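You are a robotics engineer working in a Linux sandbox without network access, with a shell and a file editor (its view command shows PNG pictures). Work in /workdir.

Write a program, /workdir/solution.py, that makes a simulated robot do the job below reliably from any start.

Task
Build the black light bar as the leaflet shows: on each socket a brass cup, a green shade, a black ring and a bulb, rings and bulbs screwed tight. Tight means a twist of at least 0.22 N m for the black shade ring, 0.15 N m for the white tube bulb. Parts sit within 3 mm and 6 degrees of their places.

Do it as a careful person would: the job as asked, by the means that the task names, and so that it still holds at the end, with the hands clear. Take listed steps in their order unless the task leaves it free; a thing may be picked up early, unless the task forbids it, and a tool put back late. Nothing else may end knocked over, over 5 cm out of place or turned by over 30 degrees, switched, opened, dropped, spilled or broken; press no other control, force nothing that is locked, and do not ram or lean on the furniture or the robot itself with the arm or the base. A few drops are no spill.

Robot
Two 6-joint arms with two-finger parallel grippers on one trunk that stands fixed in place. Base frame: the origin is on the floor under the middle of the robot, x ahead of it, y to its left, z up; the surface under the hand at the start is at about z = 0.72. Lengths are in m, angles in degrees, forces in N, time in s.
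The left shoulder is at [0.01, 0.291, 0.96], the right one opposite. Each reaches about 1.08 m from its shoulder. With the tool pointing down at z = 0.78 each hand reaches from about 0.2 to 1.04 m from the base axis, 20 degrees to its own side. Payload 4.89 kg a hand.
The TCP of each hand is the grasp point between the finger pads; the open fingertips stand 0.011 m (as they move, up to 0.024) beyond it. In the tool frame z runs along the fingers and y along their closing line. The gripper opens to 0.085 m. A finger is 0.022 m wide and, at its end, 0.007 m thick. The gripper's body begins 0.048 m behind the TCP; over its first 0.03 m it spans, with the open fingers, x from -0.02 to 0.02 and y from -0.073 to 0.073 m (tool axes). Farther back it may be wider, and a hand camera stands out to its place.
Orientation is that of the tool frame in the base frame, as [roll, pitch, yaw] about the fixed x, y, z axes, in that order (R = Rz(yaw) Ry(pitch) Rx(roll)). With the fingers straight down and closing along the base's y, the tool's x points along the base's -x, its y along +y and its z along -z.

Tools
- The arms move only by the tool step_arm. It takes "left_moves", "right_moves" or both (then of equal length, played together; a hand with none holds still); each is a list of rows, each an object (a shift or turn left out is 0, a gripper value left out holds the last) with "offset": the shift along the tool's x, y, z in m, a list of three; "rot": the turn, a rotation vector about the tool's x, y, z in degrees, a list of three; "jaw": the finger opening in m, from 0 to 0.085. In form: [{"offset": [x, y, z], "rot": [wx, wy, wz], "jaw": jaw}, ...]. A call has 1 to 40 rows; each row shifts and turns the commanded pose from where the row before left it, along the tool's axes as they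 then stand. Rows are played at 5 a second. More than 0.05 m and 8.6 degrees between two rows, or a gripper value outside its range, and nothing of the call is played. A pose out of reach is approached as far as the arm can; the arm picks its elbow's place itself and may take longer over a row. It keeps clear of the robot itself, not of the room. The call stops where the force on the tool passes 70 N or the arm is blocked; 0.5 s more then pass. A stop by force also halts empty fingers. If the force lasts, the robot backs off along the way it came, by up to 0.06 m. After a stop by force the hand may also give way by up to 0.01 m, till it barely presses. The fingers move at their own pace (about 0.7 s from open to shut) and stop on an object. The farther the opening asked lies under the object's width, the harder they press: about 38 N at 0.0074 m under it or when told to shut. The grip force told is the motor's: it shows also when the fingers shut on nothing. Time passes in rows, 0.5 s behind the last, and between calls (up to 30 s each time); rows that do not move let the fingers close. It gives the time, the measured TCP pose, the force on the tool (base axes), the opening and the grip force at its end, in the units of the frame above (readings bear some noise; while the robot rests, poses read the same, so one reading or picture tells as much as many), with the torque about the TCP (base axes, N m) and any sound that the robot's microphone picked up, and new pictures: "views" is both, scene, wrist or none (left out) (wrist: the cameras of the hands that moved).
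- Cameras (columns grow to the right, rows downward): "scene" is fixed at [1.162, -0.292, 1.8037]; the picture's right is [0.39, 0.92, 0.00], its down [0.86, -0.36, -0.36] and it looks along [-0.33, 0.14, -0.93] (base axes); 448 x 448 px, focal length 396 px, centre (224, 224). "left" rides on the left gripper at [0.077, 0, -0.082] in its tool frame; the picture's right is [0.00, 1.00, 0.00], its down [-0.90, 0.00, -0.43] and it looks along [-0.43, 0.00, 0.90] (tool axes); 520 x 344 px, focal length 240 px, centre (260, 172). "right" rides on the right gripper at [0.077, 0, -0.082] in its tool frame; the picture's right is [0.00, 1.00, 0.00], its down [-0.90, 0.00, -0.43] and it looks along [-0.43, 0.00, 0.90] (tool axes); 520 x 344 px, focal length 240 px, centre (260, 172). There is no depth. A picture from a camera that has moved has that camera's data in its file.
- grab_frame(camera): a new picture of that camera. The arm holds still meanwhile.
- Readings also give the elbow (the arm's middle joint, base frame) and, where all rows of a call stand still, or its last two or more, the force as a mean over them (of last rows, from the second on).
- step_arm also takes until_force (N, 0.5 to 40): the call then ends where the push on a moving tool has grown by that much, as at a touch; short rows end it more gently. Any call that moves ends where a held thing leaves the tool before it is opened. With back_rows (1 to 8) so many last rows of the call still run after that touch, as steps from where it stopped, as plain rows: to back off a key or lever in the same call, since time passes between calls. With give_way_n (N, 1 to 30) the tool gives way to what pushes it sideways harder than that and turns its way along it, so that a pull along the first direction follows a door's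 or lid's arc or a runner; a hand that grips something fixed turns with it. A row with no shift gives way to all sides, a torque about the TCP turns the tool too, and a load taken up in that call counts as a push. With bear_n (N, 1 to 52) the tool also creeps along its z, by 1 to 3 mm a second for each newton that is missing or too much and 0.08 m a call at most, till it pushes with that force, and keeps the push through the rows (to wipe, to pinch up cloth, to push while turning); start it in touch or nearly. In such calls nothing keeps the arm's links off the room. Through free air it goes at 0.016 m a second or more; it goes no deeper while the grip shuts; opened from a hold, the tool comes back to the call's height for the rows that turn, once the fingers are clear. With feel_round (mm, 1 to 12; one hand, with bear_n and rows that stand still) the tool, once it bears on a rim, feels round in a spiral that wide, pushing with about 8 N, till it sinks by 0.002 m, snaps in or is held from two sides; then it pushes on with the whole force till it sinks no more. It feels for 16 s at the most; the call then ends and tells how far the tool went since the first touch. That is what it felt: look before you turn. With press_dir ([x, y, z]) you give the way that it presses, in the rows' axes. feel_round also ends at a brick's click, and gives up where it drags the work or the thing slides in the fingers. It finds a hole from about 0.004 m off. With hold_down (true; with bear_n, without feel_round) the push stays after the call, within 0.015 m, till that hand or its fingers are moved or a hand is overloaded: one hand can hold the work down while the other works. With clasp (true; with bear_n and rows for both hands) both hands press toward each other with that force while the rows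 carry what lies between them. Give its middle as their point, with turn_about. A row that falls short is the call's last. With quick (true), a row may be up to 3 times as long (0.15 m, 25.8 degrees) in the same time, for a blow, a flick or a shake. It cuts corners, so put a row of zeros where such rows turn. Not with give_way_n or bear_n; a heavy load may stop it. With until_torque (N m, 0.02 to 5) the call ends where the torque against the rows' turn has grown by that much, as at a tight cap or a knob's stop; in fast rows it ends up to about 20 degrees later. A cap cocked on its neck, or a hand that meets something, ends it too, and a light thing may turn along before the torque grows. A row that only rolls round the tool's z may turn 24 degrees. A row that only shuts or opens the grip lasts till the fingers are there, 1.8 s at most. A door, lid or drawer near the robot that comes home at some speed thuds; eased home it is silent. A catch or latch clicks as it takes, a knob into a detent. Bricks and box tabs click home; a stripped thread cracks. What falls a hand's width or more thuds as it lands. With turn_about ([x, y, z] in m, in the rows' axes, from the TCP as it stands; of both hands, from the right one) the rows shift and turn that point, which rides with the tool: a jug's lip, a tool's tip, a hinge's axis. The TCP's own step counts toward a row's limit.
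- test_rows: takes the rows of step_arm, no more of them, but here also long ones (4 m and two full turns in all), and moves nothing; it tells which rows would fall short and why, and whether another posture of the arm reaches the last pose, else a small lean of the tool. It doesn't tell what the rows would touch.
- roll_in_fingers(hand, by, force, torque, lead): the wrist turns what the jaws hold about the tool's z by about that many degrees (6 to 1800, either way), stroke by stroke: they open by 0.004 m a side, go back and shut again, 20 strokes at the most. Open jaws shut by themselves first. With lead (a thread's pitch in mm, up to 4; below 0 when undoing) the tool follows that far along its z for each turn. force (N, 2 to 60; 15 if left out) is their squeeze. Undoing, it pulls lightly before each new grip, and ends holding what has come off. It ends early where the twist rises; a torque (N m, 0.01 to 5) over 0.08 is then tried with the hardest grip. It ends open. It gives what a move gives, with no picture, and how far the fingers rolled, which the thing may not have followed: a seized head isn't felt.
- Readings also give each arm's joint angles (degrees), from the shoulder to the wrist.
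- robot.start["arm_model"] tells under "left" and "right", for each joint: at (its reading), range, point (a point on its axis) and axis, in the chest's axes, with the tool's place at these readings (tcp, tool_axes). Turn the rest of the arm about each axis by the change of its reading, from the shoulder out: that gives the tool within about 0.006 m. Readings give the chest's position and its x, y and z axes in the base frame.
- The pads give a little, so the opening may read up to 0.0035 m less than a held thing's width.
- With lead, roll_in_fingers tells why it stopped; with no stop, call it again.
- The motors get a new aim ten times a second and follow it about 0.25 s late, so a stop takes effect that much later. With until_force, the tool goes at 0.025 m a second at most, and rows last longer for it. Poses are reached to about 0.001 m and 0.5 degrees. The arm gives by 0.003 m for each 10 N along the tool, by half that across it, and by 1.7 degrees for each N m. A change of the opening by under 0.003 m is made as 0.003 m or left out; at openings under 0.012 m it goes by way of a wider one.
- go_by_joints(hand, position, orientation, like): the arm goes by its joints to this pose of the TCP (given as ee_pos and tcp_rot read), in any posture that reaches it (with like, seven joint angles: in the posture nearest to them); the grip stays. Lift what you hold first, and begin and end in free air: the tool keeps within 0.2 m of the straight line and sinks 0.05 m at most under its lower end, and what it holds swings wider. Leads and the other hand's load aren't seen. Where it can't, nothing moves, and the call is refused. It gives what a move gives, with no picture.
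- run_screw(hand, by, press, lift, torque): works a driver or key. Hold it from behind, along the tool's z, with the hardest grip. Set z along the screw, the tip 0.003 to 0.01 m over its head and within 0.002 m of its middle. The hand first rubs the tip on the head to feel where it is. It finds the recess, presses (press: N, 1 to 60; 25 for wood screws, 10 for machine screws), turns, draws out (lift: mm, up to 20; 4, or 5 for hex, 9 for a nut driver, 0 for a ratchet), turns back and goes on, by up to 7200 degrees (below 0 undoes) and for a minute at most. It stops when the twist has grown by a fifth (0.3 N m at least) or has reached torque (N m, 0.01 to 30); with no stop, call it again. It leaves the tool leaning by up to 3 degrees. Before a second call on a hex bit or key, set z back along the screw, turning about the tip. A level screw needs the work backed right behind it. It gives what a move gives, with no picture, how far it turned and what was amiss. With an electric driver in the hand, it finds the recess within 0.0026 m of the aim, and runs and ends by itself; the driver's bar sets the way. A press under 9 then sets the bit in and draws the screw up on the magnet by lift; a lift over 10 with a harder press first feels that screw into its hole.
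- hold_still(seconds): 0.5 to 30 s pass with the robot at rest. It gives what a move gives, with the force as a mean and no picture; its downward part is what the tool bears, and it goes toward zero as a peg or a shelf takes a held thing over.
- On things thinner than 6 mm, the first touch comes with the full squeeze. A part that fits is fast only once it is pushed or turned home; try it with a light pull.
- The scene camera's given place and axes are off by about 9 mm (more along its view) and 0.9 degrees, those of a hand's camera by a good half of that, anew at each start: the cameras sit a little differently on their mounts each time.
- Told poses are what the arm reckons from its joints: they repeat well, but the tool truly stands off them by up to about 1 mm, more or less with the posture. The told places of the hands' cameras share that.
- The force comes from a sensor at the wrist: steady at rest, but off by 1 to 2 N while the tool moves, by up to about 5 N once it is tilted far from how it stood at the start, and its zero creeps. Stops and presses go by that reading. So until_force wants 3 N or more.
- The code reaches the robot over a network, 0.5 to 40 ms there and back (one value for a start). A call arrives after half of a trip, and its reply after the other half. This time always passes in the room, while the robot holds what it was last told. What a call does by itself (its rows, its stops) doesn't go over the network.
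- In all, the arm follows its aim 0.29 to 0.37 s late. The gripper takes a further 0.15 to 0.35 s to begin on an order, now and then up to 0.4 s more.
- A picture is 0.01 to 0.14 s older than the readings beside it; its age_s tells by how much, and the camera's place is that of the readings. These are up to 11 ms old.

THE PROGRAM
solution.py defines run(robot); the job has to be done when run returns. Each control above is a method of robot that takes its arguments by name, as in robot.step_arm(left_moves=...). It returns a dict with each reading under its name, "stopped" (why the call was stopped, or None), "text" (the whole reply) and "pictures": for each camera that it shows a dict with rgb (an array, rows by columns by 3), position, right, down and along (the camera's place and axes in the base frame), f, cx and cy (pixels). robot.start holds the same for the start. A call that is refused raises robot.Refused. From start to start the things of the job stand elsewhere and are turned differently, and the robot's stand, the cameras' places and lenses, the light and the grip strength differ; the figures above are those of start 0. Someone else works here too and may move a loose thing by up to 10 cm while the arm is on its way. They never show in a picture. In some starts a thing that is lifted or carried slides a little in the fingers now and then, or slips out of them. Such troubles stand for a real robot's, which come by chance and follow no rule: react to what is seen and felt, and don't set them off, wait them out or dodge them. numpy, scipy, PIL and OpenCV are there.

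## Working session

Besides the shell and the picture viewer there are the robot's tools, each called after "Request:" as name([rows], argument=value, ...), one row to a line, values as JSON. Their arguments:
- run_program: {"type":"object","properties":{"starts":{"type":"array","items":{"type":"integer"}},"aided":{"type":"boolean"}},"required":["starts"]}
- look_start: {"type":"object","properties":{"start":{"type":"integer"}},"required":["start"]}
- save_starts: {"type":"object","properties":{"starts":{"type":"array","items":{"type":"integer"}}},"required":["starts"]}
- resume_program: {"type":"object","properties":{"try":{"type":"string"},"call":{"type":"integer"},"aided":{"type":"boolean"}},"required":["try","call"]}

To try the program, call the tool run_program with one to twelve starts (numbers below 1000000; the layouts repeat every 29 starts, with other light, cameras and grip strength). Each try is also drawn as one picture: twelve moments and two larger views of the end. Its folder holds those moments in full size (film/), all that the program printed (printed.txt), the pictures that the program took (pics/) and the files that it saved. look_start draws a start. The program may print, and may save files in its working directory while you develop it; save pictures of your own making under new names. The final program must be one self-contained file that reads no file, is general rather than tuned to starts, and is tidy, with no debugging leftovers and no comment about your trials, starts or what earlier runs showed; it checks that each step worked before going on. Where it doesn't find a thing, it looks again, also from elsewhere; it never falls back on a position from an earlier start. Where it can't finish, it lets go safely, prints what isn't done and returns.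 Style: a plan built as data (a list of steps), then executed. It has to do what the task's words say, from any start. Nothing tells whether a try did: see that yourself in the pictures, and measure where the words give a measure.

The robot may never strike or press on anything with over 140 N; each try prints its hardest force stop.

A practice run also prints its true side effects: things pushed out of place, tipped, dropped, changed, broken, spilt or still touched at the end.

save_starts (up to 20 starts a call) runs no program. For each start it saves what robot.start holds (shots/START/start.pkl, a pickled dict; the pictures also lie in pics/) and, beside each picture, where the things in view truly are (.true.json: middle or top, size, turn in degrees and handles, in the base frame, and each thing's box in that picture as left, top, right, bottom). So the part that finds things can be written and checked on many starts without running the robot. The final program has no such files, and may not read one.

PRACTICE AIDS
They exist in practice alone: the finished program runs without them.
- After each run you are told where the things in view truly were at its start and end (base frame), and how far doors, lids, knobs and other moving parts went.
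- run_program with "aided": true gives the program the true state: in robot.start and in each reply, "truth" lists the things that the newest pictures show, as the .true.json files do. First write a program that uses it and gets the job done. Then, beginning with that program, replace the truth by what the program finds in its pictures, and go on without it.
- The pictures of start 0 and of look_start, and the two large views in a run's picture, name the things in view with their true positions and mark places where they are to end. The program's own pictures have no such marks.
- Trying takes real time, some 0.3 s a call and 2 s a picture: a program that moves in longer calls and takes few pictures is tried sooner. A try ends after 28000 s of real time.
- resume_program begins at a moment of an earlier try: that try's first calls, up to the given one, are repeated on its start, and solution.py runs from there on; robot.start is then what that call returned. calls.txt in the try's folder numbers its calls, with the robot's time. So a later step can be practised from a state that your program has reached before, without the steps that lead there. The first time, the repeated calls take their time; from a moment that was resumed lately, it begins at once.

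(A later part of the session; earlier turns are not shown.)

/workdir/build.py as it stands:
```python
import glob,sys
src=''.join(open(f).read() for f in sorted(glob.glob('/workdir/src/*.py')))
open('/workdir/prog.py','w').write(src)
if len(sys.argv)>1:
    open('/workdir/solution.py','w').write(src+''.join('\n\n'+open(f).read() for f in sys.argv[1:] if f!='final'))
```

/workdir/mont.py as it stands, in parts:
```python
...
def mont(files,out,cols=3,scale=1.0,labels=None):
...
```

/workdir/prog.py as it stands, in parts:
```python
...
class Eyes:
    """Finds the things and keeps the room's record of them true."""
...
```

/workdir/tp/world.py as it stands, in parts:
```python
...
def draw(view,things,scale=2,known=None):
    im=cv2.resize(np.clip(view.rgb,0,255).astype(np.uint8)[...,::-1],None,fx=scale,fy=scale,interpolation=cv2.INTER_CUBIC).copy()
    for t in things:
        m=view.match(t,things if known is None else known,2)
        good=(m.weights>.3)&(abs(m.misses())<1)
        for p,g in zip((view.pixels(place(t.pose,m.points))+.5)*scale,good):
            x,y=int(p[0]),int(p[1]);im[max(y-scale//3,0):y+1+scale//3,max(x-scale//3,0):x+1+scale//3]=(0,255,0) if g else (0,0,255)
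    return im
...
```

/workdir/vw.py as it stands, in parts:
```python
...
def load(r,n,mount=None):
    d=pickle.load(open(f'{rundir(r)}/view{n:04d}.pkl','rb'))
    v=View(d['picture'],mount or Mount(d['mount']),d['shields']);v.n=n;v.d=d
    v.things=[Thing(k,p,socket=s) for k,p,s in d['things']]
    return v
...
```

```bash
cd /workdir; S=$(ls -d runs/036_start* | sed 's/.*start//' | tr '\n' ' '); echo $S; set -- $S; (OMP_NUM_THREADS=1 python3 tsv.py $1 $2 $3 $4 $5 $6 > x/t0.txt 2>&1 &  OMP_NUM_THREADS=1 python3 tsv.py $7 $8 $9 ${10} ${11} ${12} > x/t1.txt 2>&1; wait); cat x/t0.txt x/t1.txt | grep -v "^    table" | cut -c1-330
```

```text
100 103 105 107 110 112 128 143 156 164 222 64
100 layout 13 sightings 8 bar [ 0.1268  0.9975 -0.0016] table [-0.5   0.18] [-0.8   0.48] [(0.81, 0.1), (0.98, 0.3), (-1.23, 2.0)] 47s
    leaflet:0.79/1 block:0.82/-1 shade:0.75/0 shade:0.72/2 shade:0.71/1 bulb:0.84/1 bulb:0.77/2 bulb:0.76/1 cup:0.74/2 cup:0.74/3 cup:0.71/2 ring:0.79/2 ring:0.77/2 ring:0.62/5 MISSING [] 0s
103 layout 16 sightings 8 bar [1.0489 0.5369 0.0145] table [-0.5   0.18] [-0.74  0.48] [(1.16, 2.0), (0.91, 0.1), (1.08, 0.3), (-1.13, 2.0)] 35s
    leaflet:0.78/2 block:0.81/2 shade:0.72/1 shade:0.74/1 shade:0.67/2 bulb:0.81/2 bulb:0.72/3 bulb:0.74/2 cup:0.77/2 cup:0.76/2 cup:0.74/2 ring:0.83/1 ring:0.77/2 ring:0.75/2 MISSING [] 0s
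105 layout 18 sightings 8 bar [-0.6274 -1.8674  0.0019] table [-0.5   0.18] [-0.8   0.48] [(0.85, 0.1), (1.02, 0.3), (-1.18, 2.0)] 33s
    leaflet:0.74/4 block:0.91/3 shade:0.74/3 shade:0.76/2 shade:0.75/4 bulb:0.81/4 bulb:0.79/2 bulb:0.77/6 cup:0.79/3 cup:0.79/2 cup:0.78/2 ring:0.85/2 ring:0.85/3 ring:0.68/4 MISSING [] 0s
107 layout 20 sightings 8 bar [ 0.1239 -1.6863  0.0049] table [-0.18  0.5 ] [-0.48  0.78] [(-1.13, 2.0), (0.9, 0.1), (1.07, 0.3)] 38s
    leaflet:0.66/2 block:0.81/2 shade:0.71/3 shade:0.69/3 shade:0.67/2 bulb:0.88/2 bulb:0.79/1 bulb:0.79/3 cup:0.64/2 cup:0.62/3 cup:0.62/4 ring:0.78/1 ring:0.74/2 ring:0.74/2 MISSING [] 0s
110 layout 23 sightings 8 bar [-0.8529  0.0771  0.0138] table [-0.5   0.18] [-0.74  0.48] [(1.16, 2.0), (0.91, 0.1), (1.08, 0.3), (-1.13, 2.0)] 67s
    leaflet:0.82/2 block:0.77/1 shade:0.71/1 shade:0.70/1 shade:0.64/1 bulb:0.87/1 bulb:0.77/1 bulb:0.68/0 cup:0.73/2 cup:0.67/1 cup:0.66/1 ring:0.78/1 ring:0.78/2 MISSING ['ring'] 14s
112 layout 25 sightings 8 bar [ 0.7949 -0.2924  0.0078] table [-0.5   0.18] [-0.8   0.48] [(0.85, 0.1), (1.02, 0.3), (-1.18, 2.0)] 39s
    leaflet:0.83/1 block:0.93/2 shade:0.78/0 shade:0.76/0 shade:0.75/1 bulb:0.85/2 bulb:0.82/2 bulb:0.82/2 cup:0.86/1 cup:0.85/0 cup:0.84/1 ring:0.86/1 ring:0.83/0 ring:0.64/4 MISSING [] 0s
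128 layout 12 sightings 8 bar [-1.0455 -0.0125 -0.006 ] table [-0.18  0.5 ] [-0.48  0.74] [(1.13, 2.0), (-1.16, 2.0), (-0.91, 0.1), (-1.08, 0.3)] 32s
    leaflet:0.91/-1 block:0.85/1 shade:0.71/2 shade:0.71/2 shade:0.69/1 bulb:0.85/1 bulb:0.82/1 bulb:0.79/1 cup:0.79/2 cup:0.78/2 cup:0.76/3 ring:0.80/2 ring:0.79/3 ring:0.75/2 MISSING [] 0s
143 layout 27 sightings 8 bar [-0.6624 -0.295   0.0154] table [-0.18  0.5 ] [-0.48  0.8 ] [(1.13, 2.0), (-0.91, 0.1), (-1.08, 0.3)] 60s
    leaflet:0.89/-1 block:0.63/1 shade:0.66/2 shade:0.65/1 shade:0.65/1 bulb:0.80/1 bulb:0.76/1 bulb:0.72/1 cup:0.70/2 cup:0.70/2 cup:0.68/1 ring:0.50/3 ring:0.68/3 ring:0.66/2 MISSING [] 0s
156 layout 11 sightings 8 bar [-0.7593  0.6728 -0.0152] table [-0.18  0.5 ] [-0.48  0.74] [(1.13, 2.0), (-1.16, 2.0), (-0.9, 0.1), (-1.07, 0.3)] 52s
    leaflet:0.89/-1 block:0.81/1 shade:0.70/1 shade:0.67/2 shade:0.67/2 bulb:0.80/1 bulb:0.80/2 bulb:0.75/2 cup:0.73/0 cup:0.69/1 cup:0.62/2 ring:0.78/4 ring:0.77/2 ring:0.67/1 MISSING [] 0s
164 layout 19 sightings 8 bar [-0.3403 -0.4486 -0.0049] table [-0.18  0.5 ] [-0.48  0.74] [(1.13, 2.0), (-1.16, 2.0), (-0.91, 0.1), (-1.08, 0.3)] 27s
    leaflet:0.88/-1 block:0.75/1 shade:0.73/1 shade:0.68/1 shade:0.67/1 bulb:0.80/2 bulb:0.77/2 bulb:0.77/1 cup:0.83/1 cup:0.80/0 cup:0.78/1 ring:0.84/2 ring:0.80/1 ring:0.79/0 MISSING [] 0s
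222 layout 19 sightings 8 bar [ 0.0412  0.5957 -0.02  ] table [-0.5   0.18] [-0.72  0.48] [(-1.15, 2.0), (-0.9, 0.1), (-1.07, 0.3), (1.13, 2.0)] 27s
    leaflet:0.90/-1 block:0.84/1 shade:0.71/1 shade:0.68/1 shade:0.68/1 bulb:0.82/2 bulb:0.79/1 bulb:0.78/1 cup:0.80/0 cup:0.80/1 cup:0.73/1 ring:0.81/1 ring:0.82/1 ring:0.80/2 MISSING [] 0s
64 layout 6 sightings 8 bar [-0.0249  1.2766 -0.0245] table [-0.18  0.5 ] [-0.48  0.72] [(1.13, 2.0), (-1.15, 2.0), (-0.9, 0.1), (-1.07, 0.3)] 40s
    leaflet:0.76/-1 block:0.81/2 shade:0.71/2 shade:0.68/1 shade:0.65/2 bulb:0.82/2 bulb:0.76/2 bulb:0.69/4 cup:0.80/2 cup:0.75/1 cup:0.70/1 ring:0.78/2 ring:0.77/2 MISSING ['ring'] 12s
```

```bash
cd /workdir; cp -r src src_v8; python3 build.py hooks/dev.py
```

```text
(no output)
```

Request:
run_program(starts=[1077,1078,1079,1080,1081,1082,1083,1084,1085,1086,1087,1088])

```text
start 1077: the program ran to its end; ended at 1549 s after 319 calls; force stops 0; side effects: none; picture: runs/051_start1077/film.png
truly, at the start (base frame, m): brass socket cup middle [0.585, -0.496, 0.733], turned -121.0 degrees; green enamel shade middle [0.709, -0.307, 0.742], turned 97.0 degrees; brass socket cup middle [0.725, -0.441, 0.733], turned -58.0 degrees; green enamel shade middle [0.663, -0.151, 0.742], turned -93.0 degrees; brass socket cup middle [0.963, -0.404, 0.733], turned -41.0 degrees; green enamel shade middle [0.665, 0.006, 0.742], turned 98.0 degrees; black shade ring middle [0.708, -0.591, 0.728], turned -176.0 degrees; white tube bulb middle [0.974, 0.071, 0.742], turned 36.0 degrees; black shade ring middle [0.838, -0.6, 0.728], turned -173.0 degrees; white tube bulb middle [0.905, 0.218, 0.742], turned -126.0 degrees; black shade ring middle [0.865, -0.513, 0.728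], turned 54.0 degrees; white tube bulb middle [0.655, 0.209, 0.742], turned -89.0 degrees; leaflet middle [0.474, -0.168, 0.853], turned 90.0 degrees; bulb block middle [0.78, 0.14, 0.732], turned 90.0 degrees; walnut cup peg middle [0.666, 0.41, 0.759], turned 90.0 degrees; walnut cup peg middle [0.714, 0.41, 0.759], turned 90.0 degrees
truly, at the end (base frame, m): brass socket cup middle [0.848, -0.311, 0.758], turned -98.0 degrees; green enamel shade middle [0.848, -0.31, 0.793], turned 99.0 degrees; brass socket cup middle [0.847, -0.16, 0.758], turned -33.0 degrees; green enamel shade middle [0.848, -0.16, 0.793], turned -91.0 degrees; green enamel shade middle [0.849, -0.01, 0.793], turned 118.0 degrees; black shade ring middle [0.848, -0.01, 0.782], turned -104.0 degrees; white tube bulb middle [0.849, -0.31, 0.824], turned 153.0 degrees; black shade ring middle [0.848, -0.16, 0.782], turned -96.0 degrees; white tube bulb middle [0.848, -0.16, 0.824], turned 127.0 degrees; black shade ring middle [0.849, -0.31, 0.782], turned 115.0 degrees; white tube bulb middle [0.848, -0.01, 0.824], turned 142.0 degrees; leaflet middle [0.474, -0.168, 0.853], turned 90.0 degrees; walnut cup peg middle [0.666, 0.465, 0.759], turned 90.0 degrees; walnut cup peg middle [0.666, 0.41, 0.759], turned 90.0 degrees; walnut cup peg middle [0.666, 0.52, 0.759], turned 90.0 degrees; leaflet middle [0.491, 0.78, 0.853], turned 90.0 degrees
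The light bar is built.

start 1078: the program ran to its end; ended at 1595 s after 336 calls; force stops 0; side effects: none; picture: runs/051_start1078/film.png
truly, at the start (base frame, m): brass socket cup middle [0.654, -0.52, 0.733], turned -144.0 degrees; green enamel shade middle [0.662, -0.388, 0.742], turned 82.0 degrees; brass socket cup middle [0.912, -0.402, 0.733], turned 113.0 degrees; green enamel shade middle [0.667, -0.132, 0.742], turned 94.0 degrees; brass socket cup middle [0.912, -0.503, 0.733], turned -27.0 degrees; green enamel shade middle [0.657, 0.045, 0.742], turned 90.0 degrees; black shade ring middle [0.814, -0.409, 0.728], turned 38.0 degrees; white tube bulb middle [0.734, 0.289, 0.742], turned 76.0 degrees; black shade ring middle [0.912, -0.297, 0.728], turned 105.0 degrees; white tube bulb middle [0.864, 0.299, 0.742], turned 162.0 degrees; black shade ring middle [0.755, -0.52, 0.728], turned -63.0 degrees; white tube bulb middle [0.533, 0.134, 0.742], turned -23.0 degrees; bulb block middle [0.73, 0.19, 0.732], turned 90.0 degrees; leaflet middle [0.456, -0.187, 0.853], turned 84.0 degrees; walnut cup peg middle [0.616, 0.46, 0.759], turned 90.0 degrees; walnut cup peg middle [0.664, 0.46, 0.759], turned 90.0 degrees
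truly, at the end (base frame, m): brass socket cup middle [0.797, 0.04, 0.758], turned -35.0 degrees; green enamel shade middle [0.797, 0.04, 0.793], turned 113.0 degrees; brass socket cup middle [0.796, -0.26, 0.758], turned 119.0 degrees; green enamel shade middle [0.797, -0.11, 0.793], turned 96.0 degrees; brass socket cup middle [0.796, -0.11, 0.758], turned 64.0 degrees; green enamel shade middle [0.796, -0.259, 0.793], turned 61.0 degrees; black shade ring middle [0.797, 0.04, 0.782], turned 76.0 degrees; white tube bulb middle [0.796, -0.26, 0.824], turned 123.0 degrees; black shade ring middle [0.796, -0.26, 0.782], turned -43.0 degrees; white tube bulb middle [0.797, -0.11, 0.824], turned 127.0 degrees; black shade ring middle [0.797, -0.11, 0.782], turned 27.0 degrees; white tube bulb middle [0.797, 0.04, 0.824], turned 135.0 degrees; leaflet middle [0.456, -0.187, 0.853], turned 84.0 degrees; walnut cup peg middle [0.616, 0.46, 0.759], turned 90.0 degrees; walnut cup peg middle [0.664, 0.46, 0.759], turned 90.0 degrees; walnut cup peg middle [0.664, 0.515, 0.759], turned 90.0 degrees
The light bar is built.

start 1079: the program ran to its end; ended at 1603 s after 326 calls; force stops 0; side effects: none; picture: runs/051_start1079/film.png
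truly, at the start (base frame, m): brass socket cup middle [0.579, 0.45, 0.733], turned -20.0 degrees; green enamel shade middle [0.66, 0.272, 0.742], turned -90.0 degrees; brass socket cup middle [0.45, 0.407, 0.733], turned -23.0 degrees; green enamel shade middle [0.691, 0.128, 0.742], turned -89.0 degrees; brass socket cup middle [0.414, 0.529, 0.733], turned 177.0 degrees; green enamel shade middle [0.657, -0.031, 0.742], turned -163.0 degrees; black shade ring middle [0.581, 0.542, 0.728], turned 57.0 degrees; white tube bulb middle [0.398, 0.025, 0.742], turned 63.0 degrees; black shade ring middle [0.812, 0.357, 0.728], turned 88.0 degrees; white tube bulb middle [0.505, -0.3, 0.742], turned 113.0 degrees; black shade ring middle [0.78, 0.445, 0.728], turned -100.0 degrees; white tube bulb middle [0.395, -0.098, 0.742], turned 8.0 degrees; bulb block middle [0.57, -0.19, 0.732], turned -90.0 degrees; leaflet middle [0.87, 0.043, 0.853], turned -90.0 degrees; black light bar middle [0.5, 0.11, 0.757], turned -90.0 degrees
truly, at the end (base frame, m): green enamel shade middle [0.499, -0.039, 0.793], turned -122.0 degrees; green enamel shade middle [0.5, 0.26, 0.793], turned -78.0 degrees; brass socket cup middle [0.499, -0.039, 0.758], turned 59.0 degrees; green enamel shade middle [0.5, 0.109, 0.793], turned -156.0 degrees; black shade ring middle [0.5, -0.04, 0.782], turned -67.0 degrees; white tube bulb middle [0.5, 0.26, 0.824], turned -35.0 degrees; black shade ring middle [0.5, 0.11, 0.782], turned 55.0 degrees; white tube bulb middle [0.5, 0.11, 0.824], turned -164.0 degrees; black shade ring middle [0.5, 0.26, 0.782], turned 169.0 degrees; white tube bulb middle [0.5, -0.04, 0.824], turned 9.0 degrees; short notched divider middle [0.485, -0.435, 0.748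], turned -90.0 degrees; short notched divider middle [0.485, -0.475, 0.748], turned -90.0 degrees; long plain divider middle [0.485, -0.515, 0.748], turned -90.0 degrees; long notched divider middle [0.485, -0.555, 0.748], turned -90.0 degrees; divider rack middle [0.485, -0.515, 0.73], turned -90.0 degrees; long plain divider middle [0.485, -0.595, 0.748], turned -90.0 degrees
The light bar is built.

start 1080: the program ran to its end; ended at 1633 s after 333 calls; force stops 0; side effects: none; picture: runs/051_start1080/film.png
truly, at the start (base frame, m): brass socket cup middle [0.566, -0.514, 0.733], turned -9.0 degrees; green enamel shade middle [0.698, -0.388, 0.742], turned 90.0 degrees; brass socket cup middle [0.839, -0.378, 0.733], turned -82.0 degrees; green enamel shade middle [0.751, -0.165, 0.742], turned 79.0 degrees; brass socket cup middle [1.025, -0.541, 0.733], turned -156.0 degrees; green enamel shade middle [0.73, 0.03, 0.742], turned -9.0 degrees; black shade ring middle [0.929, -0.52, 0.728], turned 76.0 degrees; white tube bulb middle [1.003, -0.03, 0.742], turned 150.0 degrees; black shade ring middle [0.68, -0.534, 0.728], turned 67.0 degrees; white tube bulb middle [0.83, 0.19, 0.775], turned 90.0 degrees; black shade ring middle [0.926, -0.42, 0.728], turned 13.0 degrees; white tube bulb middle [0.902, 0.318, 0.742], turned 177.0 degrees; leaflet middle [0.518, -0.095, 0.853], turned 91.0 degrees; bulb block middle [0.83, 0.19, 0.732], turned 90.0 degrees
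truly, at the end (base frame, m): green enamel shade middle [0.898, -0.261, 0.793], turned 102.0 degrees; brass socket cup middle [0.898, -0.261, 0.758], turned -81.0 degrees; green enamel shade middle [0.898, -0.111, 0.793], turned 54.0 degrees; green enamel shade middle [0.899, 0.039, 0.793], turned 38.0 degrees; black shade ring middle [0.898, -0.111, 0.782], turned 162.0 degrees; white tube bulb middle [0.898, -0.261, 0.824], turned -172.0 degrees; black shade ring middle [0.898, 0.039, 0.782], turned 141.0 degrees; white tube bulb middle [0.898, -0.111, 0.824], turned 74.0 degrees; black shade ring middle [0.898, -0.261, 0.782], turned -11.0 degrees; white tube bulb middle [0.898, 0.039, 0.824], turned 178.0 degrees
The light bar is built.

start 1081: the program ran to its end; ended at 1610 s after 348 calls; force stops 0; side effects: none; picture: runs/051_start1081/film.png
truly, at the start (base frame, m): brass socket cup middle [0.764, -0.414, 0.733], turned 25.0 degrees; green enamel shade middle [0.766, -0.269, 0.742], turned 88.0 degrees; brass socket cup middle [0.969, -0.416, 0.733], turned 172.0 degrees; green enamel shade middle [0.764, -0.114, 0.742], turned 89.0 degrees; brass socket cup middle [1.007, -0.171, 0.733], turned 69.0 degrees; green enamel shade middle [0.77, 0.03, 0.742], turned 89.0 degrees; black shade ring middle [0.857, -0.508, 0.728], turned 16.0 degrees; white tube bulb middle [0.612, 0.215, 0.742], turned -161.0 degrees; black shade ring middle [0.599, -0.379, 0.728], turned -84.0 degrees; white tube bulb middle [0.933, 0.295, 0.742], turned 51.0 degrees; black shade ring middle [1.003, -0.289, 0.728], turned 19.0 degrees; white tube bulb middle [0.783, 0.285, 0.742], turned -95.0 degrees; leaflet middle [0.557, -0.094, 0.853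], turned 95.0 degrees; bulb block middle [0.83, 0.19, 0.732], turned 90.0 degrees
truly, at the end (base frame, m): brass socket cup middle [0.895, -0.26, 0.758], turned 33.0 degrees; green enamel shade middle [0.896, -0.11, 0.793], turned 94.0 degrees; green enamel shade middle [0.895, -0.259, 0.793], turned 80.0 degrees; brass socket cup middle [0.897, 0.04, 0.758], turned 78.0 degrees; green enamel shade middle [0.898, 0.04, 0.793], turned 132.0 degrees; black shade ring middle [0.898, 0.04, 0.782], turned 97.0 degrees; white tube bulb middle [0.896, -0.26, 0.823], turned 104.0 degrees; black shade ring middle [0.897, -0.11, 0.782], turned -163.0 degrees; white tube bulb middle [0.897, -0.11, 0.823], turned 133.0 degrees; black shade ring middle [0.896, -0.26, 0.782], turned -9.0 degrees; white tube bulb middle [0.898, 0.04, 0.824], turned 117.0 degrees
The light bar is built.

start 1082: the program ran to its end; ended at 1706 s after 379 calls; force stops 0; side effects: none; picture: runs/051_start1082/film.png
truly, at the start (base frame, m): brass socket cup middle [0.593, -0.383, 0.733], turned 169.0 degrees; green enamel shade middle [0.7, -0.263, 0.742], turned 98.0 degrees; brass socket cup middle [0.958, -0.217, 0.733], turned -137.0 degrees; green enamel shade middle [0.674, -0.108, 0.742], turned -95.0 degrees; brass socket cup middle [0.746, -0.435, 0.733], turned 160.0 degrees; green enamel shade middle [0.698, 0.046, 0.742], turned 89.0 degrees; black shade ring middle [0.828, -0.543, 0.728], turned 91.0 degrees; white tube bulb middle [0.607, 0.197, 0.742], turned -16.0 degrees; black shade ring middle [0.566, -0.475, 0.728], turned 109.0 degrees; white tube bulb middle [0.796, 0.259, 0.742], turned -86.0 degrees; black shade ring middle [0.897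, -0.408, 0.728], turned 141.0 degrees; white tube bulb middle [0.948, 0.263, 0.742], turned -2.0 degrees; leaflet middle [0.472, -0.123, 0.853], turned 89.0 degrees; bulb block middle [0.78, 0.19, 0.732], turned 90.0 degrees
truly, at the end (base frame, m): brass socket cup middle [0.845, -0.259, 0.758], turned 161.0 degrees; green enamel shade middle [0.846, -0.109, 0.793], turned 103.0 degrees; green enamel shade middle [0.844, -0.26, 0.793], turned -112.0 degrees; green enamel shade middle [0.848, 0.04, 0.793], turned 90.0 degrees; black shade ring middle [0.848, 0.041, 0.782], turned -180.0 degrees; white tube bulb middle [0.845, -0.259, 0.824], turned 129.0 degrees; black shade ring middle [0.845, -0.259, 0.782], turned 32.0 degrees; white tube bulb middle [0.846, -0.109, 0.824], turned 102.0 degrees; black shade ring middle [0.846, -0.109, 0.782], turned 102.0 degrees; white tube bulb middle [0.848, 0.041, 0.824], turned 126.0 degrees; walnut cup peg middle [0.666, 0.46, 0.759], turned 90.0 degrees; walnut cup peg middle [0.666, 0.515, 0.759], turned 90.0 degrees; leaflet middle [0.472, -0.123, 0.853], turned 89.0 degrees
Trouble with 'put on the third cup': the fingers found 40 mm where the cup should be.
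Trouble with 'put on the third cup': the cup slipped out of the right hand.
The light bar is built.

start 1083: the program ran to its end; ended at 1627 s after 347 calls; force stops 0; side effects: none; picture: runs/051_start1083/film.png
truly, at the start (base frame, m): brass socket cup middle [0.727, -0.386, 0.733], turned 133.0 degrees; green enamel shade middle [0.739, -0.268, 0.742], turned 90.0 degrees; brass socket cup middle [0.972, -0.542, 0.733], turned 87.0 degrees; green enamel shade middle [0.713, -0.122, 0.742], turned 88.0 degrees; brass socket cup middle [0.815, -0.526, 0.733], turned -26.0 degrees; green enamel shade middle [0.76, 0.049, 0.742], turned 103.0 degrees; black shade ring middle [0.562, -0.49, 0.728], turned 23.0 degrees; white tube bulb middle [0.932, 0.274, 0.742], turned 98.0 degrees; black shade ring middle [0.951, -0.394, 0.728], turned 101.0 degrees; white tube bulb middle [1.007, 0.033, 0.742], turned -171.0 degrees; black shade ring middle [1.005, -0.11, 0.728], turned -62.0 degrees; white tube bulb middle [0.704, 0.245, 0.742], turned -103.0 degrees; leaflet middle [0.519, -0.107, 0.853], turned 90.0 degrees
truly, at the end (base frame, m): brass socket cup middle [0.892, -0.259, 0.758], turned -179.0 degrees; green enamel shade middle [0.891, -0.109, 0.793], turned 77.0 degrees; green enamel shade middle [0.893, 0.04, 0.793], turned 131.0 degrees; green enamel shade middle [0.891, -0.259, 0.793], turned 85.0 degrees; black shade ring middle [0.892, 0.041, 0.782], turned 125.0 degrees; white tube bulb middle [0.892, -0.259, 0.824], turned 156.0 degrees; black shade ring middle [0.892, -0.109, 0.782], turned 59.0 degrees; white tube bulb middle [0.892, -0.109, 0.823], turned 145.0 degrees; black shade ring middle [0.892,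 -0.259, 0.782], turned -62.0 degrees; white tube bulb middle [0.892, 0.041, 0.824], turned 123.0 degrees
The light bar is built.

start 1084: the program ran to its end; ended at 1467 s after 307 calls; force stops 0; side effects: none; picture: runs/051_start1084/film.png
truly, at the start (base frame, m): brass socket cup middle [0.504, 0.551, 0.733], turned 90.0 degrees; green enamel shade middle [0.674, 0.265, 0.742], turned -84.0 degrees; brass socket cup middle [0.538, 0.419, 0.733], turned 53.0 degrees; green enamel shade middle [0.643, 0.109, 0.742], turned -86.0 degrees; brass socket cup middle [0.642, 0.451, 0.733], turned -122.0 degrees; green enamel shade middle [0.645, -0.054, 0.742], turned -88.0 degrees; black shade ring middle [0.743, 0.436, 0.728], turned -169.0 degrees; white tube bulb middle [0.414, -0.227, 0.742], turned -23.0 degrees; black shade ring middle [0.383, 0.273, 0.728], turned 122.0 degrees; white tube bulb middle [0.709, -0.256, 0.742], turned 126.0 degrees; black shade ring middle [0.424, 0.381, 0.728], turned -102.0 degrees; white tube bulb middle [0.667, -0.177, 0.775], turned -83.0 degrees; bulb block middle [0.582, -0.188, 0.732], turned -83.0 degrees; black light bar middle [0.5, 0.11, 0.757], turned -90.0 degrees; leaflet middle [0.868, 0.131, 0.853], turned -92.0 degrees
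truly, at the end (base frame, m): brass socket cup middle [0.5, -0.041, 0.758], turned -5.0 degrees; green enamel shade middle [0.498, -0.04, 0.793], turned -120.0 degrees; green enamel shade middle [0.5, 0.109, 0.793], turned -76.0 degrees; green enamel shade middle [0.498, 0.259, 0.793], turned -73.0 degrees; black shade ring middle [0.499, -0.041, 0.782], turned 90.0 degrees; white tube bulb middle [0.499, 0.259, 0.824], turned -43.0 degrees; black shade ring middle [0.499, 0.109, 0.782], turned 71.0 degrees; white tube bulb middle [0.499, 0.109, 0.824], turned -46.0 degrees; black shade ring middle [0.499, 0.259, 0.782], turned -104.0 degrees; white tube bulb middle [0.499, -0.041, 0.823], turned -60.0 degrees; short notched divider middle [0.485, -0.435, 0.748], turned -90.0 degrees; short notched divider middle [0.485, -0.475, 0.748], turned -90.0 degrees; long plain divider middle [0.485, -0.515, 0.748], turned -90.0 degrees; long notched divider middle [0.485, -0.555, 0.748], turned -90.0 degrees; divider rack middle [0.485, -0.515, 0.73], turned -90.0 degrees; long plain divider middle [0.485, -0.595, 0.748], turned -90.0 degrees
The light bar is built.

start 1085: the program ran to its end; ended at 1963 s after 425 calls; force stops 0; side effects: none; picture: runs/051_start1085/film.png
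truly, at the start (base frame, m): brass socket cup middle [0.617, 0.534, 0.733], turned -30.0 degrees; green enamel shade middle [0.676, 0.253, 0.742], turned 176.0 degrees; brass socket cup middle [0.427, 0.419, 0.733], turned -97.0 degrees; green enamel shade middle [0.674, 0.097, 0.742], turned -89.0 degrees; brass socket cup middle [0.387, 0.282, 0.733], turned -36.0 degrees; green enamel shade middle [0.643, -0.045, 0.742], turned -90.0 degrees; black shade ring middle [0.721, 0.407, 0.728], turned -113.0 degrees; white tube bulb middle [0.38, 0.029, 0.742], turned 163.0 degrees; black shade ring middle [0.434, 0.503, 0.728], turned 170.0 degrees; white tube bulb middle [0.454, -0.297, 0.742], turned -164.0 degrees; black shade ring middle [0.623, 0.383, 0.728], turned 68.0 degrees; white tube bulb middle [0.793, -0.149, 0.742], turned 128.0 degrees; bulb block middle [0.57, -0.19, 0.732], turned -90.0 degrees; black light bar middle [0.5, 0.11, 0.757], turned -90.0 degrees
truly, at the end (base frame, m): green enamel shade middle [0.499, 0.11, 0.793], turned 161.0 degrees; brass socket cup middle [0.5, -0.04, 0.758], turned -144.0 degrees; green enamel shade middle [0.499, -0.039, 0.793], turned -118.0 degrees; green enamel shade middle [0.499, 0.262, 0.793], turned -59.0 degrees; black shade ring middle [0.499, 0.11, 0.782], turned 114.0 degrees; white tube bulb middle [0.5, 0.26, 0.824], turned -13.0 degrees; black shade ring middle [0.5, 0.26, 0.782], turned 39.0 degrees; white tube bulb middle [0.499, 0.11, 0.824], turned -53.0 degrees; black shade ring middle [0.499, -0.04, 0.782], turned 13.0 degrees; white tube bulb middle [0.499, -0.04, 0.824], turned -2.0 degrees; short notched divider middle [0.485, -0.435, 0.748], turned -90.0 degrees; short notched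 divider middle [0.485, -0.475, 0.748], turned -90.0 degrees; long plain divider middle [0.485, -0.515, 0.748], turned -90.0 degrees; long notched divider middle [0.485, -0.555, 0.748], turned -90.0 degrees; divider rack middle [0.485, -0.515, 0.73], turned -90.0 degrees; long plain divider middle [0.485, -0.595, 0.748], turned -90.0 degrees
Trouble with 'put on the second shade': the shade slipped out of the right hand.
The light bar is built.

start 1086: the program ran to its end; ended at 1539 s after 326 calls; force stops 0; side effects: none; picture: runs/051_start1086/film.png
truly, at the start (base frame, m): brass socket cup middle [0.749, -0.609, 0.733], turned 81.0 degrees; green enamel shade middle [0.681, -0.377, 0.742], turned 16.0 degrees; brass socket cup middle [0.956, -0.601, 0.733], turned 172.0 degrees; green enamel shade middle [0.696, -0.206, 0.742], turned -10.0 degrees; brass socket cup middle [0.961, -0.503, 0.733], turned -115.0 degrees; green enamel shade middle [0.703, -0.049, 0.742], turned 87.0 degrees; black shade ring middle [0.664, -0.573, 0.728], turned 99.0 degrees; white tube bulb middle [0.924, 0.194, 0.742], turned 170.0 degrees; black shade ring middle [0.844, -0.492, 0.728], turned -21.0 degrees; white tube bulb middle [0.525, 0.104, 0.742], turned -153.0 degrees; black shade ring middle [0.861, -0.581, 0.728], turned 92.0 degrees; white tube bulb middle [0.794, 0.181, 0.742], turned -56.0 degrees; leaflet middle [0.479, -0.237, 0.853], turned 90.0 degrees; bulb block middle [0.78, 0.09, 0.732], turned 90.0 degrees; black light bar middle [0.85, -0.21, 0.757], turned 90.0 degrees
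truly, at the end (base frame, m): green enamel shade middle [0.846, -0.062, 0.793], turned 42.0 degrees; brass socket cup middle [0.843, -0.36, 0.758], turned -146.0 degrees; green enamel shade middle [0.845, -0.211, 0.793], turned -4.0 degrees; brass socket cup middle [0.846, -0.062, 0.758], turned -86.0 degrees; green enamel shade middle [0.844, -0.36, 0.793], turned 61.0 degrees; black shade ring middle [0.847, -0.061, 0.782], turned 151.0 degrees; white tube bulb middle [0.844, -0.361, 0.824], turned 148.0 degrees; black shade ring middle [0.845, -0.211, 0.782], turned -94.0 degrees; white tube bulb middle [0.845, -0.211, 0.823], turned -179.0 degrees; black shade ring middle [0.844, -0.361, 0.782], turned 127.0 degrees; white tube bulb middle [0.847, -0.061, 0.824], turned 169.0 degrees; leaflet middle [0.479, -0.237, 0.853], turned 90.0 degrees; leaflet middle [0.491, 0.73, 0.853], turned 90.0 degrees; walnut cup peg middle [0.666, 0.47, 0.759], turned 90.0 degrees; walnut cup peg middle [0.666, 0.415, 0.759], turned 90.0 degrees; walnut cup peg middle [0.666, 0.36, 0.759], turned 90.0 degrees
The light bar is built.

start 1087: the program ran to its end; ended at 1694 s after 356 calls; force stops 0; side effects: none; picture: runs/051_start1087/film.png
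truly, at the start (base frame, m): brass socket cup middle [0.685, -0.433, 0.733], turned 81.0 degrees; green enamel shade middle [0.634, -0.272, 0.742], turned 95.0 degrees; brass socket cup middle [0.844, -0.528, 0.733], turned -136.0 degrees; green enamel shade middle [0.657, -0.114, 0.742], turned 101.0 degrees; brass socket cup middle [0.878, -0.41, 0.733], turned 157.0 degrees; green enamel shade middle [0.649, 0.05, 0.742], turned 92.0 degrees; black shade ring middle [0.548, -0.522, 0.728], turned 114.0 degrees; white tube bulb middle [0.552, 0.253, 0.742], turned 97.0 degrees; black shade ring middle [0.77, -0.432, 0.728], turned -103.0 degrees; white tube bulb middle [0.892, 0.191, 0.742], turned 140.0 degrees; black shade ring middle [0.897, -0.19, 0.728], turned -3.0 degrees; white tube bulb middle [0.705, 0.331, 0.742], turned 77.0 degrees; leaflet middle [0.438, -0.092, 0.853], turned 94.0 degrees; bulb block middle [0.73, 0.19, 0.732], turned 90.0 degrees; black light bar middle [0.8, -0.11, 0.757], turned 90.0 degrees
truly, at the end (base frame, m): brass socket cup middle [0.798, 0.04, 0.758], turned 132.0 degrees; green enamel shade middle [0.798, 0.039, 0.793], turned 119.0 degrees; brass socket cup middle [0.796, -0.11, 0.758], turned -44.0 degrees; green enamel shade middle [0.795, -0.26, 0.793], turned 101.0 degrees; brass socket cup middle [0.795, -0.26, 0.758], turned 161.0 degrees; green enamel shade middle [0.797, -0.11, 0.793], turned 76.0 degrees; black shade ring middle [0.799, 0.04, 0.782], turned -153.0 degrees; white tube bulb middle [0.795, -0.26, 0.824], turned 121.0 degrees; black shade ring middle [0.797, -0.11, 0.782], turned -61.0 degrees; white tube bulb middle [0.797, -0.11, 0.823], turned 138.0 degrees; black shade ring middle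 [0.795, -0.26, 0.782], turned 170.0 degrees; white tube bulb middle [0.799, 0.04, 0.824], turned 125.0 degrees; walnut cup peg middle [0.616, 0.46, 0.759], turned 90.0 degrees; walnut cup peg middle [0.664, 0.46, 0.759], turned 90.0 degrees; peg block middle [0.64, 0.515, 0.728], turned 90.0 degrees
Trouble with 'put on the first shade': the shade slipped out of the right hand.
Trouble with 'put on the first shade': the shade slipped out of the right hand.
The light bar is built.

start 1088: the program ran to its end; ended at 1548 s after 332 calls; force stops 0; side effects: none; picture: runs/051_start1088/film.png
truly, at the start (base frame, m): brass socket cup middle [0.712, -0.383, 0.733], turned 21.0 degrees; green enamel shade middle [0.681, -0.26, 0.742], turned 98.0 degrees; brass socket cup middle [0.817, -0.427, 0.733], turned 173.0 degrees; green enamel shade middle [0.713, -0.105, 0.742], turned 86.0 degrees; brass socket cup middle [0.952, -0.295, 0.733], turned 175.0 degrees; green enamel shade middle [0.719, 0.058, 0.742], turned 92.0 degrees; black shade ring middle [0.764, -0.519, 0.728], turned 43.0 degrees; white tube bulb middle [0.972, 0.221, 0.742], turned -6.0 degrees; black shade ring middle [0.952, -0.422, 0.728], turned 47.0 degrees; white tube bulb middle [0.768, 0.31, 0.742], turned 116.0 degrees; black shade ring middle [0.891, -0.539, 0.728], turned 102.0 degrees; white tube bulb middle [0.573, 0.172, 0.742], turned 31.0 degrees; bulb block middle [0.78, 0.19, 0.732], turned 90.0 degrees; leaflet middle [0.493, -0.119, 0.853], turned 91.0 degrees; walnut cup peg middle [0.666, 0.46, 0.759], turned 90.0 degrees; walnut cup peg middle [0.714, 0.46, 0.759], turned 90.0 degrees
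truly, at the end (base frame, m): brass socket cup middle [0.844, -0.26, 0.758], turned 36.0 degrees; green enamel shade middle [0.844, -0.26, 0.793], turned 105.0 degrees; brass socket cup middle [0.847, 0.04, 0.758], turned -126.0 degrees; green enamel shade middle [0.846, -0.109, 0.793], turned 80.0 degrees; green enamel shade middle [0.847, 0.041, 0.793], turned 104.0 degrees; black shade ring middle [0.846, -0.11, 0.782], turned 124.0 degrees; white tube bulb middle [0.845, -0.26, 0.824], turned 98.0 degrees; black shade ring middle [0.845, -0.26, 0.782], turned 57.0 degrees; white tube bulb middle [0.846, -0.11, 0.824], turned 111.0 degrees; black shade ring middle [0.846, 0.04, 0.782], turned -163.0 degrees; white tube bulb middle [0.846, 0.04, 0.824], turned 152.0 degrees; walnut cup peg middle [0.666, 0.46, 0.759], turned 90.0 degrees; leaflet middle [0.493, -0.119, 0.853], turned 91.0 degrees
Trouble with 'put on the first shade': the fingers found 0 mm where the shade should be.
The light bar is built.
```

```bash
cd /workdir; cat summ.py | head -30; python3 summ.py 51 | cut -c1-220 | head -70
```

```text
import sys,glob,re
for d in sorted(glob.glob(f'/workdir/runs/{int(sys.argv[1]):03d}_start*'),key=lambda d:int(d.split('start')[1])):
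    L=open(d+'/log.txt').read().splitlines();s=int(d.split('start')[1])
    print(f'== {s} (layout {s%29})',L[-1][:90],'tight:',[round(float(l.split()[-1])) for l in L if ' TIGHT' in l])
    for l in L:
        if ('!!!' in l and 'is built' not in l) or 'STRUCK' in l or 'NOTTIGHT' in l or 'insert False' in l or 'thud' in l: print('   ',l[:190])
    p=open(d+'/printed.txt').read()
    if 'Traceback' in p: print(p[-900:])
== 1077 (layout 4) [319 1549s/1362] !!! The light bar is built. tight: [1057, 1057, 1057, 1051, 1056, 1051]
== 1078 (layout 5) [336 1595s/1357] !!! The light bar is built. tight: [1073, 1057, 1063, 1052, 1074, 1051]
== 1079 (layout 6) [326 1602s/1327] !!! The light bar is built. tight: [1062, 1096, 1072, 1078, 1050, 1073]
== 1080 (layout 7) [333 1633s/1533] !!! The light bar is built. tight: [1055, 1055, 1071, 1048, 1048, 1050]
== 1081 (layout 8) [348 1610s/1377] !!! The light bar is built. tight: [1059, 1054, 1092, 1052, 1058, 1052]
== 1082 (layout 9) [379 1706s/1413] !!! The light bar is built. tight: [1054, 1055, 1076, 1075, 1047, 1052]
    [92 322s/512] !!! Trouble with 'put on the third cup': the fingers found 40 mm where the cup should be.
    [122 423s/587] !!! Trouble with 'put on the third cup': the cup slipped out of the right hand.
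== 1083 (layout 10) [347 1627s/1369] !!! The light bar is built. tight: [1057, 1057, 1072, 1056, 1061, 1051]
== 1084 (layout 11) [307 1468s/1354] !!! The light bar is built. tight: [1057, 1096, 1057, 1072, 1073, 1072]
== 1085 (layout 12) [425 1963s/1594] !!! The light bar is built. tight: [1127, 1090, 1091, 1049, 1077, 1072]
    [144 500s/671] !!! Trouble with 'put on the second shade': the shade slipped out of the right hand.
== 1086 (layout 13) [326 1539s/1355] !!! The light bar is built. tight: [1054, 1059, 1059, 1047, 1052, 1058]
    [312 1410s/1278]     insert False [-1.5891 -0.1864  4.2632] [ 6.6 -0.7  5. ]
== 1087 (layout 14) [356 1694s/1362] !!! The light bar is built. tight: [1051, 1095, 1056, 1050, 1045, 1049]
    [105 371s/551] !!! Trouble with 'put on the first shade': the shade slipped out of the right hand.
    [133 462s/609] !!! Trouble with 'put on the first shade': the shade slipped out of the right hand.
== 1088 (layout 15) [332 1548s/1372] !!! The light bar is built. tight: [1055, 1055, 1070, 1070, 1052, 1053]
    [106 348s/608] !!! Trouble with 'put on the first shade': the fingers found 0 mm where the shade should be.
```

```bash
cd /workdir; for k in cup shade ring bulb; do echo "hold $k:" $(grep -h "hold $k" runs/051_*/log.txt | awk '{print $5}' | sort -n | head -6 | tr '\n' ' ') " seating:" $(grep -h "seating $k" runs/051_*/log.txt | awk '{print $6}' | sort -n | head -6 | tr '\n' ' '); done; grep -h "TIGHT" runs/051_*/log.txt | awk '{print $3,$4,$6}' | sort | awk '{printf "%s; ",$0}'; echo; grep "insert False\|draw_off False\|NOTTIGHT\|feel_round" runs/051_*/log.txt | cut -c1-200
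```

```text
hold cup: 0.69 0.74 0.81 0.81 0.83 0.84  seating: 0.62 0.63 0.64 0.66 0.70 0.72
hold shade: 0.58 0.61 0.62 0.64 0.66 0.66  seating: 0.19 0.23 0.23 0.23 0.69 0.70
hold ring: 0.81 0.83 0.84 0.85 0.86 0.86  seating: 0.79 0.81 0.82 0.82 0.83 0.84
hold bulb: 0.39 0.51 0.63 0.64 0.64 0.65  seating: 0.65 0.66 0.69 0.70 0.71 0.72
TIGHT bulb 1045.0; TIGHT bulb 1047.0; TIGHT bulb 1047.0; TIGHT bulb 1048.0; TIGHT bulb 1048.0; TIGHT bulb 1049.0; TIGHT bulb 1049.0; TIGHT bulb 1050.0; TIGHT bulb 1050.0; TIGHT bulb 1050.0; TIGHT bulb 1051.0; TIGHT bulb 1051.0; TIGHT bulb 1051.0; TIGHT bulb 1051.0; TIGHT bulb 1052.0; TIGHT bulb 1052.0; TIGHT bulb 1052.0; TIGHT bulb 1052.0; TIGHT bulb 1052.0; TIGHT bulb 1052.0; TIGHT bulb 1053.0; TIGHT bulb 1056.0; TIGHT bulb 1056.0; TIGHT bulb 1058.0; TIGHT bulb 1058.0; TIGHT bulb 1061.0; TIGHT bulb 1070.0; TIGHT bulb 1072.0; TIGHT bulb 1072.0; TIGHT bulb 1072.0; TIGHT bulb 1073.0; TIGHT bulb 1073.0; TIGHT bulb 1074.0; TIGHT bulb 1075.0; TIGHT bulb 1077.0; TIGHT bulb 1078.0; TIGHT ring 1051.0; TIGHT ring 1054.0; TIGHT ring 1054.0; TIGHT ring 1054.0; TIGHT ring 1055.0; TIGHT ring 1055.0; TIGHT ring 1055.0; TIGHT ring 1055.0; TIGHT ring 1055.0; TIGHT ring 1056.0; TIGHT ring 1057.0; TIGHT ring 1057.0; TIGHT ring 1057.0; TIGHT ring 1057.0; TIGHT ring 1057.0; TIGHT ring 1057.0; TIGHT ring 1057.0; TIGHT ring 1057.0; TIGHT ring 1059.0; TIGHT ring 1059.0; TIGHT ring 1059.0; TIGHT ring 1062.0; TIGHT ring 1063.0; TIGHT ring 1070.0; TIGHT ring 1071.0; TIGHT ring 1072.0; TIGHT ring 1072.0; TIGHT ring 1073.0; TIGHT ring 1076.0; TIGHT ring 1090.0; TIGHT ring 1091.0; TIGHT ring 1092.0; TIGHT ring 1095.0; TIGHT ring 1096.0; TIGHT ring 1096.0; TIGHT ring 1127.0; 
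runs/051_start1084/log.txt:[96 328s/609]     step_arm {'bear_n': 8, 'feel_round': 5} stopped in row 5 (left hand): it sank and bears again, or is held from two sides [0.4949, -0.0361, 0.7735] [179.8, 
runs/051_start1085/log.txt:[266 888s/905]     step_arm {'bear_n': 8, 'feel_round': 5} stopped in row 5 (left hand): it sank and bears again, or is held from two sides [0.5, 0.1111, 0.8053] [-179.5, -0
runs/051_start1086/log.txt:[312 1410s/1278]     insert False [-1.5891 -0.1864  4.2632] [ 6.6 -0.7  5. ]
runs/051_start1086/log.txt:[313 1411s/1279]     draw_off False
```

```bash
cd /workdir; grep -n "hold bulb 0.39\|hold bulb 0.51" -B3 -A8 runs/051_*/log.txt | cut -c1-260; grep -n "insert False" -B7 -A6 runs/051_start1086/log.txt | cut -c1-260
```

```text
runs/051_start1080/log.txt-154-[303 1426s/1404]   move bulb [0.7209 0.0381 0.742 ] right cost 0.4 pitch 36 open 0.060 socket 2
runs/051_start1080/log.txt-155-[307 1444s/1411]     refit 1 bulb True 0.78 [0.7217 0.0376 0.742 ] -
runs/051_start1080/log.txt-156-[310 1452s/1414]     grip 0.0444
runs/051_start1080/log.txt:157:[314 1469s/1427]     hold bulb 0.39 slide [-1.2214 -0.2154  1.6338] 0.5deg err -
runs/051_start1080/log.txt-158-[314 1469s/1427]     bar 0.92 [ 0.8995 -0.1121  0.7562] 89.86
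runs/051_start1080/log.txt-159-[317 1475s/1432]     step_arm {'until_force': 6} stopped in row 8 (right hand): TOUCH [0.8901, 0.036, 0.8552] [-179.6, 56.9, -161.2] F [3.5, 5.6, 2.8] jaw 0.0444 {}
runs/051_start1080/log.txt-160-[317 1475s/1432]     insert True [-0.1643  0.9615 -0.1177] [3.5 5.6 2.8]
runs/051_start1080/log.txt-161-[320 1480s/1435]     seating bulb 2 0.65 0.0621 -
runs/051_start1080/log.txt-162-[323 1493s/1441]     seating bulb 2 0.77 0.0619 -
runs/051_start1080/log.txt-163-[323 1493s/1441] screw the third bulb tight
runs/051_start1080/log.txt-164-[329 1585s/1500]     roll_in_fingers {'hand': 'left', 'by': 1100.0000000000002, 'force': 18, 'torque': 0.32, 'lead': 3.6}  [0.9, 0.0392, 0.8523] [176.9, -4.0, 11.9] F [-0.6, -0.3, 0.5] jaw 0.0668 {'fingers rolled': 990.0, 'stroke
runs/051_start1080/log.txt-165-[330 1609s/1520]     roll_in_fingers {'hand': 'left', 'by': 300, 'force': 18, 'torque': 0.32, 'lead': 3.6} the twist at the wrist rose to the torque asked for [0.8971, 0.0395, 0.8523] [-176.6, 4.0, -175.6] F [-0.5, -0.3, 0.9] jaw
--
runs/051_start1087/log.txt-149-[302 1330s/1169]   move bulb [0.7061 0.3316 0.7421] left cost 0.5 pitch 43 open 0.060 socket 0
runs/051_start1087/log.txt-150-[306 1345s/1174]     refit 1 bulb True 0.67 [0.7065 0.331  0.7422] -
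runs/051_start1087/log.txt-151-[309 1354s/1176]     grip 0.0449
runs/051_start1087/log.txt:152:[313 1369s/1186]     hold bulb 0.51 slide [-12.3417  -1.0842  10.6565] 0.5deg err -
runs/051_start1087/log.txt-153-[313 1369s/1186]     bar 0.76 [ 0.7967 -0.1107  0.7572] -90.52
runs/051_start1087/log.txt-154-[316 1376s/1190]     step_arm {'until_force': 6} stopped in row 9 (left hand): TOUCH [0.776, 0.0475, 0.8548] [179.9, 49.8, 161.6] F [1.3, 0.5, 0.7] jaw 0.0444 {}
runs/051_start1087/log.txt-155-[316 1376s/1190]     insert True [ 0.4929 -0.5377  0.3161] [1.3 0.5 0.7]
runs/051_start1087/log.txt-156-[319 1381s/1192]     seating bulb 0 0.78 0.0628 -
runs/051_start1087/log.txt-157-[319 1381s/1192] screw the second bulb tight
runs/051_start1087/log.txt-158-[326 1492s/1253]     roll_in_fingers {'hand': 'right', 'by': 1100.0000000000002, 'force': 18, 'torque': 0.32, 'lead': 3.6} the twist at the wrist rose to the torque asked for [0.7983, 0.0399, 0.8504] [179.8, 0.0, -163.6] F [-0.5,
runs/051_start1087/log.txt-159-[327 1506s/1261]     roll_in_fingers {'hand': 'right', 'by': 300, 'force': 18, 'torque': 0.32, 'lead': 3.6} the twist at the wrist rose to the torque asked for [0.7982, 0.0399, 0.8508] [179.7, -0.1, -170.6] F [-0.6, 0.1, 0.0] jaw
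runs/051_start1087/log.txt-160-[328 1509s/1262]     TIGHT bulb 0 1045.0
152-[294 1340s/1230]   move bulb [0.5286 0.0993 0.742 ] right cost 0.3 pitch 43 open 0.060 socket 2
153-[298 1356s/1235]     refit 1 bulb True 0.69 [0.5301 0.0988 0.742 ] -
154-[301 1364s/1237]     grip 0.044
155-[306 1384s/1253]     hold bulb 0.68 slide [-2.2113 -0.0559 -2.7293] 0.9deg err -
156-[306 1384s/1253]     bar 0.82 [ 0.8475 -0.2106  0.7565] -90.02
157-[309 1390s/1256]     step_arm {'until_force': 6} stopped in row 5 (right hand): TOUCH [0.8404, -0.3596, 0.8615] [-178.7, 48.9, 175.2] F [-1.5, 0.8, 3.3] jaw 0.044 {}
158-[310 1392s/1257]     step_arm {'until_force': 9} stopped in row 5 (right hand): TOUCH [0.8399, -0.3596, 0.8582] [-178.7, 49.1, 175.2] F [-0.6, 1.0, 4.4] jaw 0.0444 {}
159:[312 1410s/1278]     insert False [-1.5891 -0.1864  4.2632] [ 6.6 -0.7  5. ]
160-[313 1411s/1279]     step_arm {'until_force': 6} stopped in row 3 (right hand): TOUCH [0.8365, -0.3591, 0.8585] [-178.7, 48.8, 174.0] F [-1.1, 0.5, 3.2] jaw 0.044 {}
161-[313 1411s/1279]     draw_off False
162-[316 1417s/1281]     seating bulb 2 0.76 0.0616 -
163-[316 1417s/1281] screw the third bulb tight
164-[322 1490s/1322]     roll_in_fingers {'hand': 'right', 'by': 1100.0000000000002, 'force': 18, 'torque': 0.32, 'lead': 3.6}  [0.8447, -0.3609, 0.8495] [-179.7, 0.1, 24.5] F [0.3, 0.3, -0.6] jaw 0.0664 {'fingers rolled': 930.0, 'strokes': 6}
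165-[323 1518s/1343]     roll_in_fingers {'hand': 'right', 'by': 300, 'force': 18, 'torque': 0.32, 'lead': 3.6} the twist at the wrist rose to the torque asked for [0.8439, -0.3615, 0.8491] [-180.0, -0.4, 87.2] F [-0.1, 0.2, -0.4] jaw 0.0664 {'fingers rolled':
```

```bash
cd /workdir; cat > x/g1.py <<'EOF'
from off import *
V=[load('51_1080',314),load('51_1087',313),load('44_1029',259)]
mont([draw(v,[t for i,t in enumerate(v.things) if i in [h[3] for h in v.d['hands'] if h[3] is not None and h[3] is not False]],3,v.things)[:,380:1180] for v in V],'v/a.png',3,.7,labels=['1080','1087','1029'])
EOF
OMP_NUM_THREADS=1 python3 x/g1.py
cat > hooks/doubt.py <<'EOF'
# dev: make the hold check fail once for each kind (twice for bulbs)
_rh=Eyes.refit_hold;_left={'cup':1,'shade':1,'ring':1,'bulb':2};_cnt={}
def rh(self,view,hand):
    r=_rh(self,view,hand);k=hand.held.kind
    if sys._getframe(1).f_code.co_name=='set_on':
        _cnt[k]=_cnt.get(k,0)+1
        if _cnt[k] in ((2,) if k!='bulb' else (1,4)): return 0.2
    return r
Eyes.refit_hold=rh
EOF
python3 build.py hooks/dev.py hooks/doubt.py
```

```text
(no output)
```

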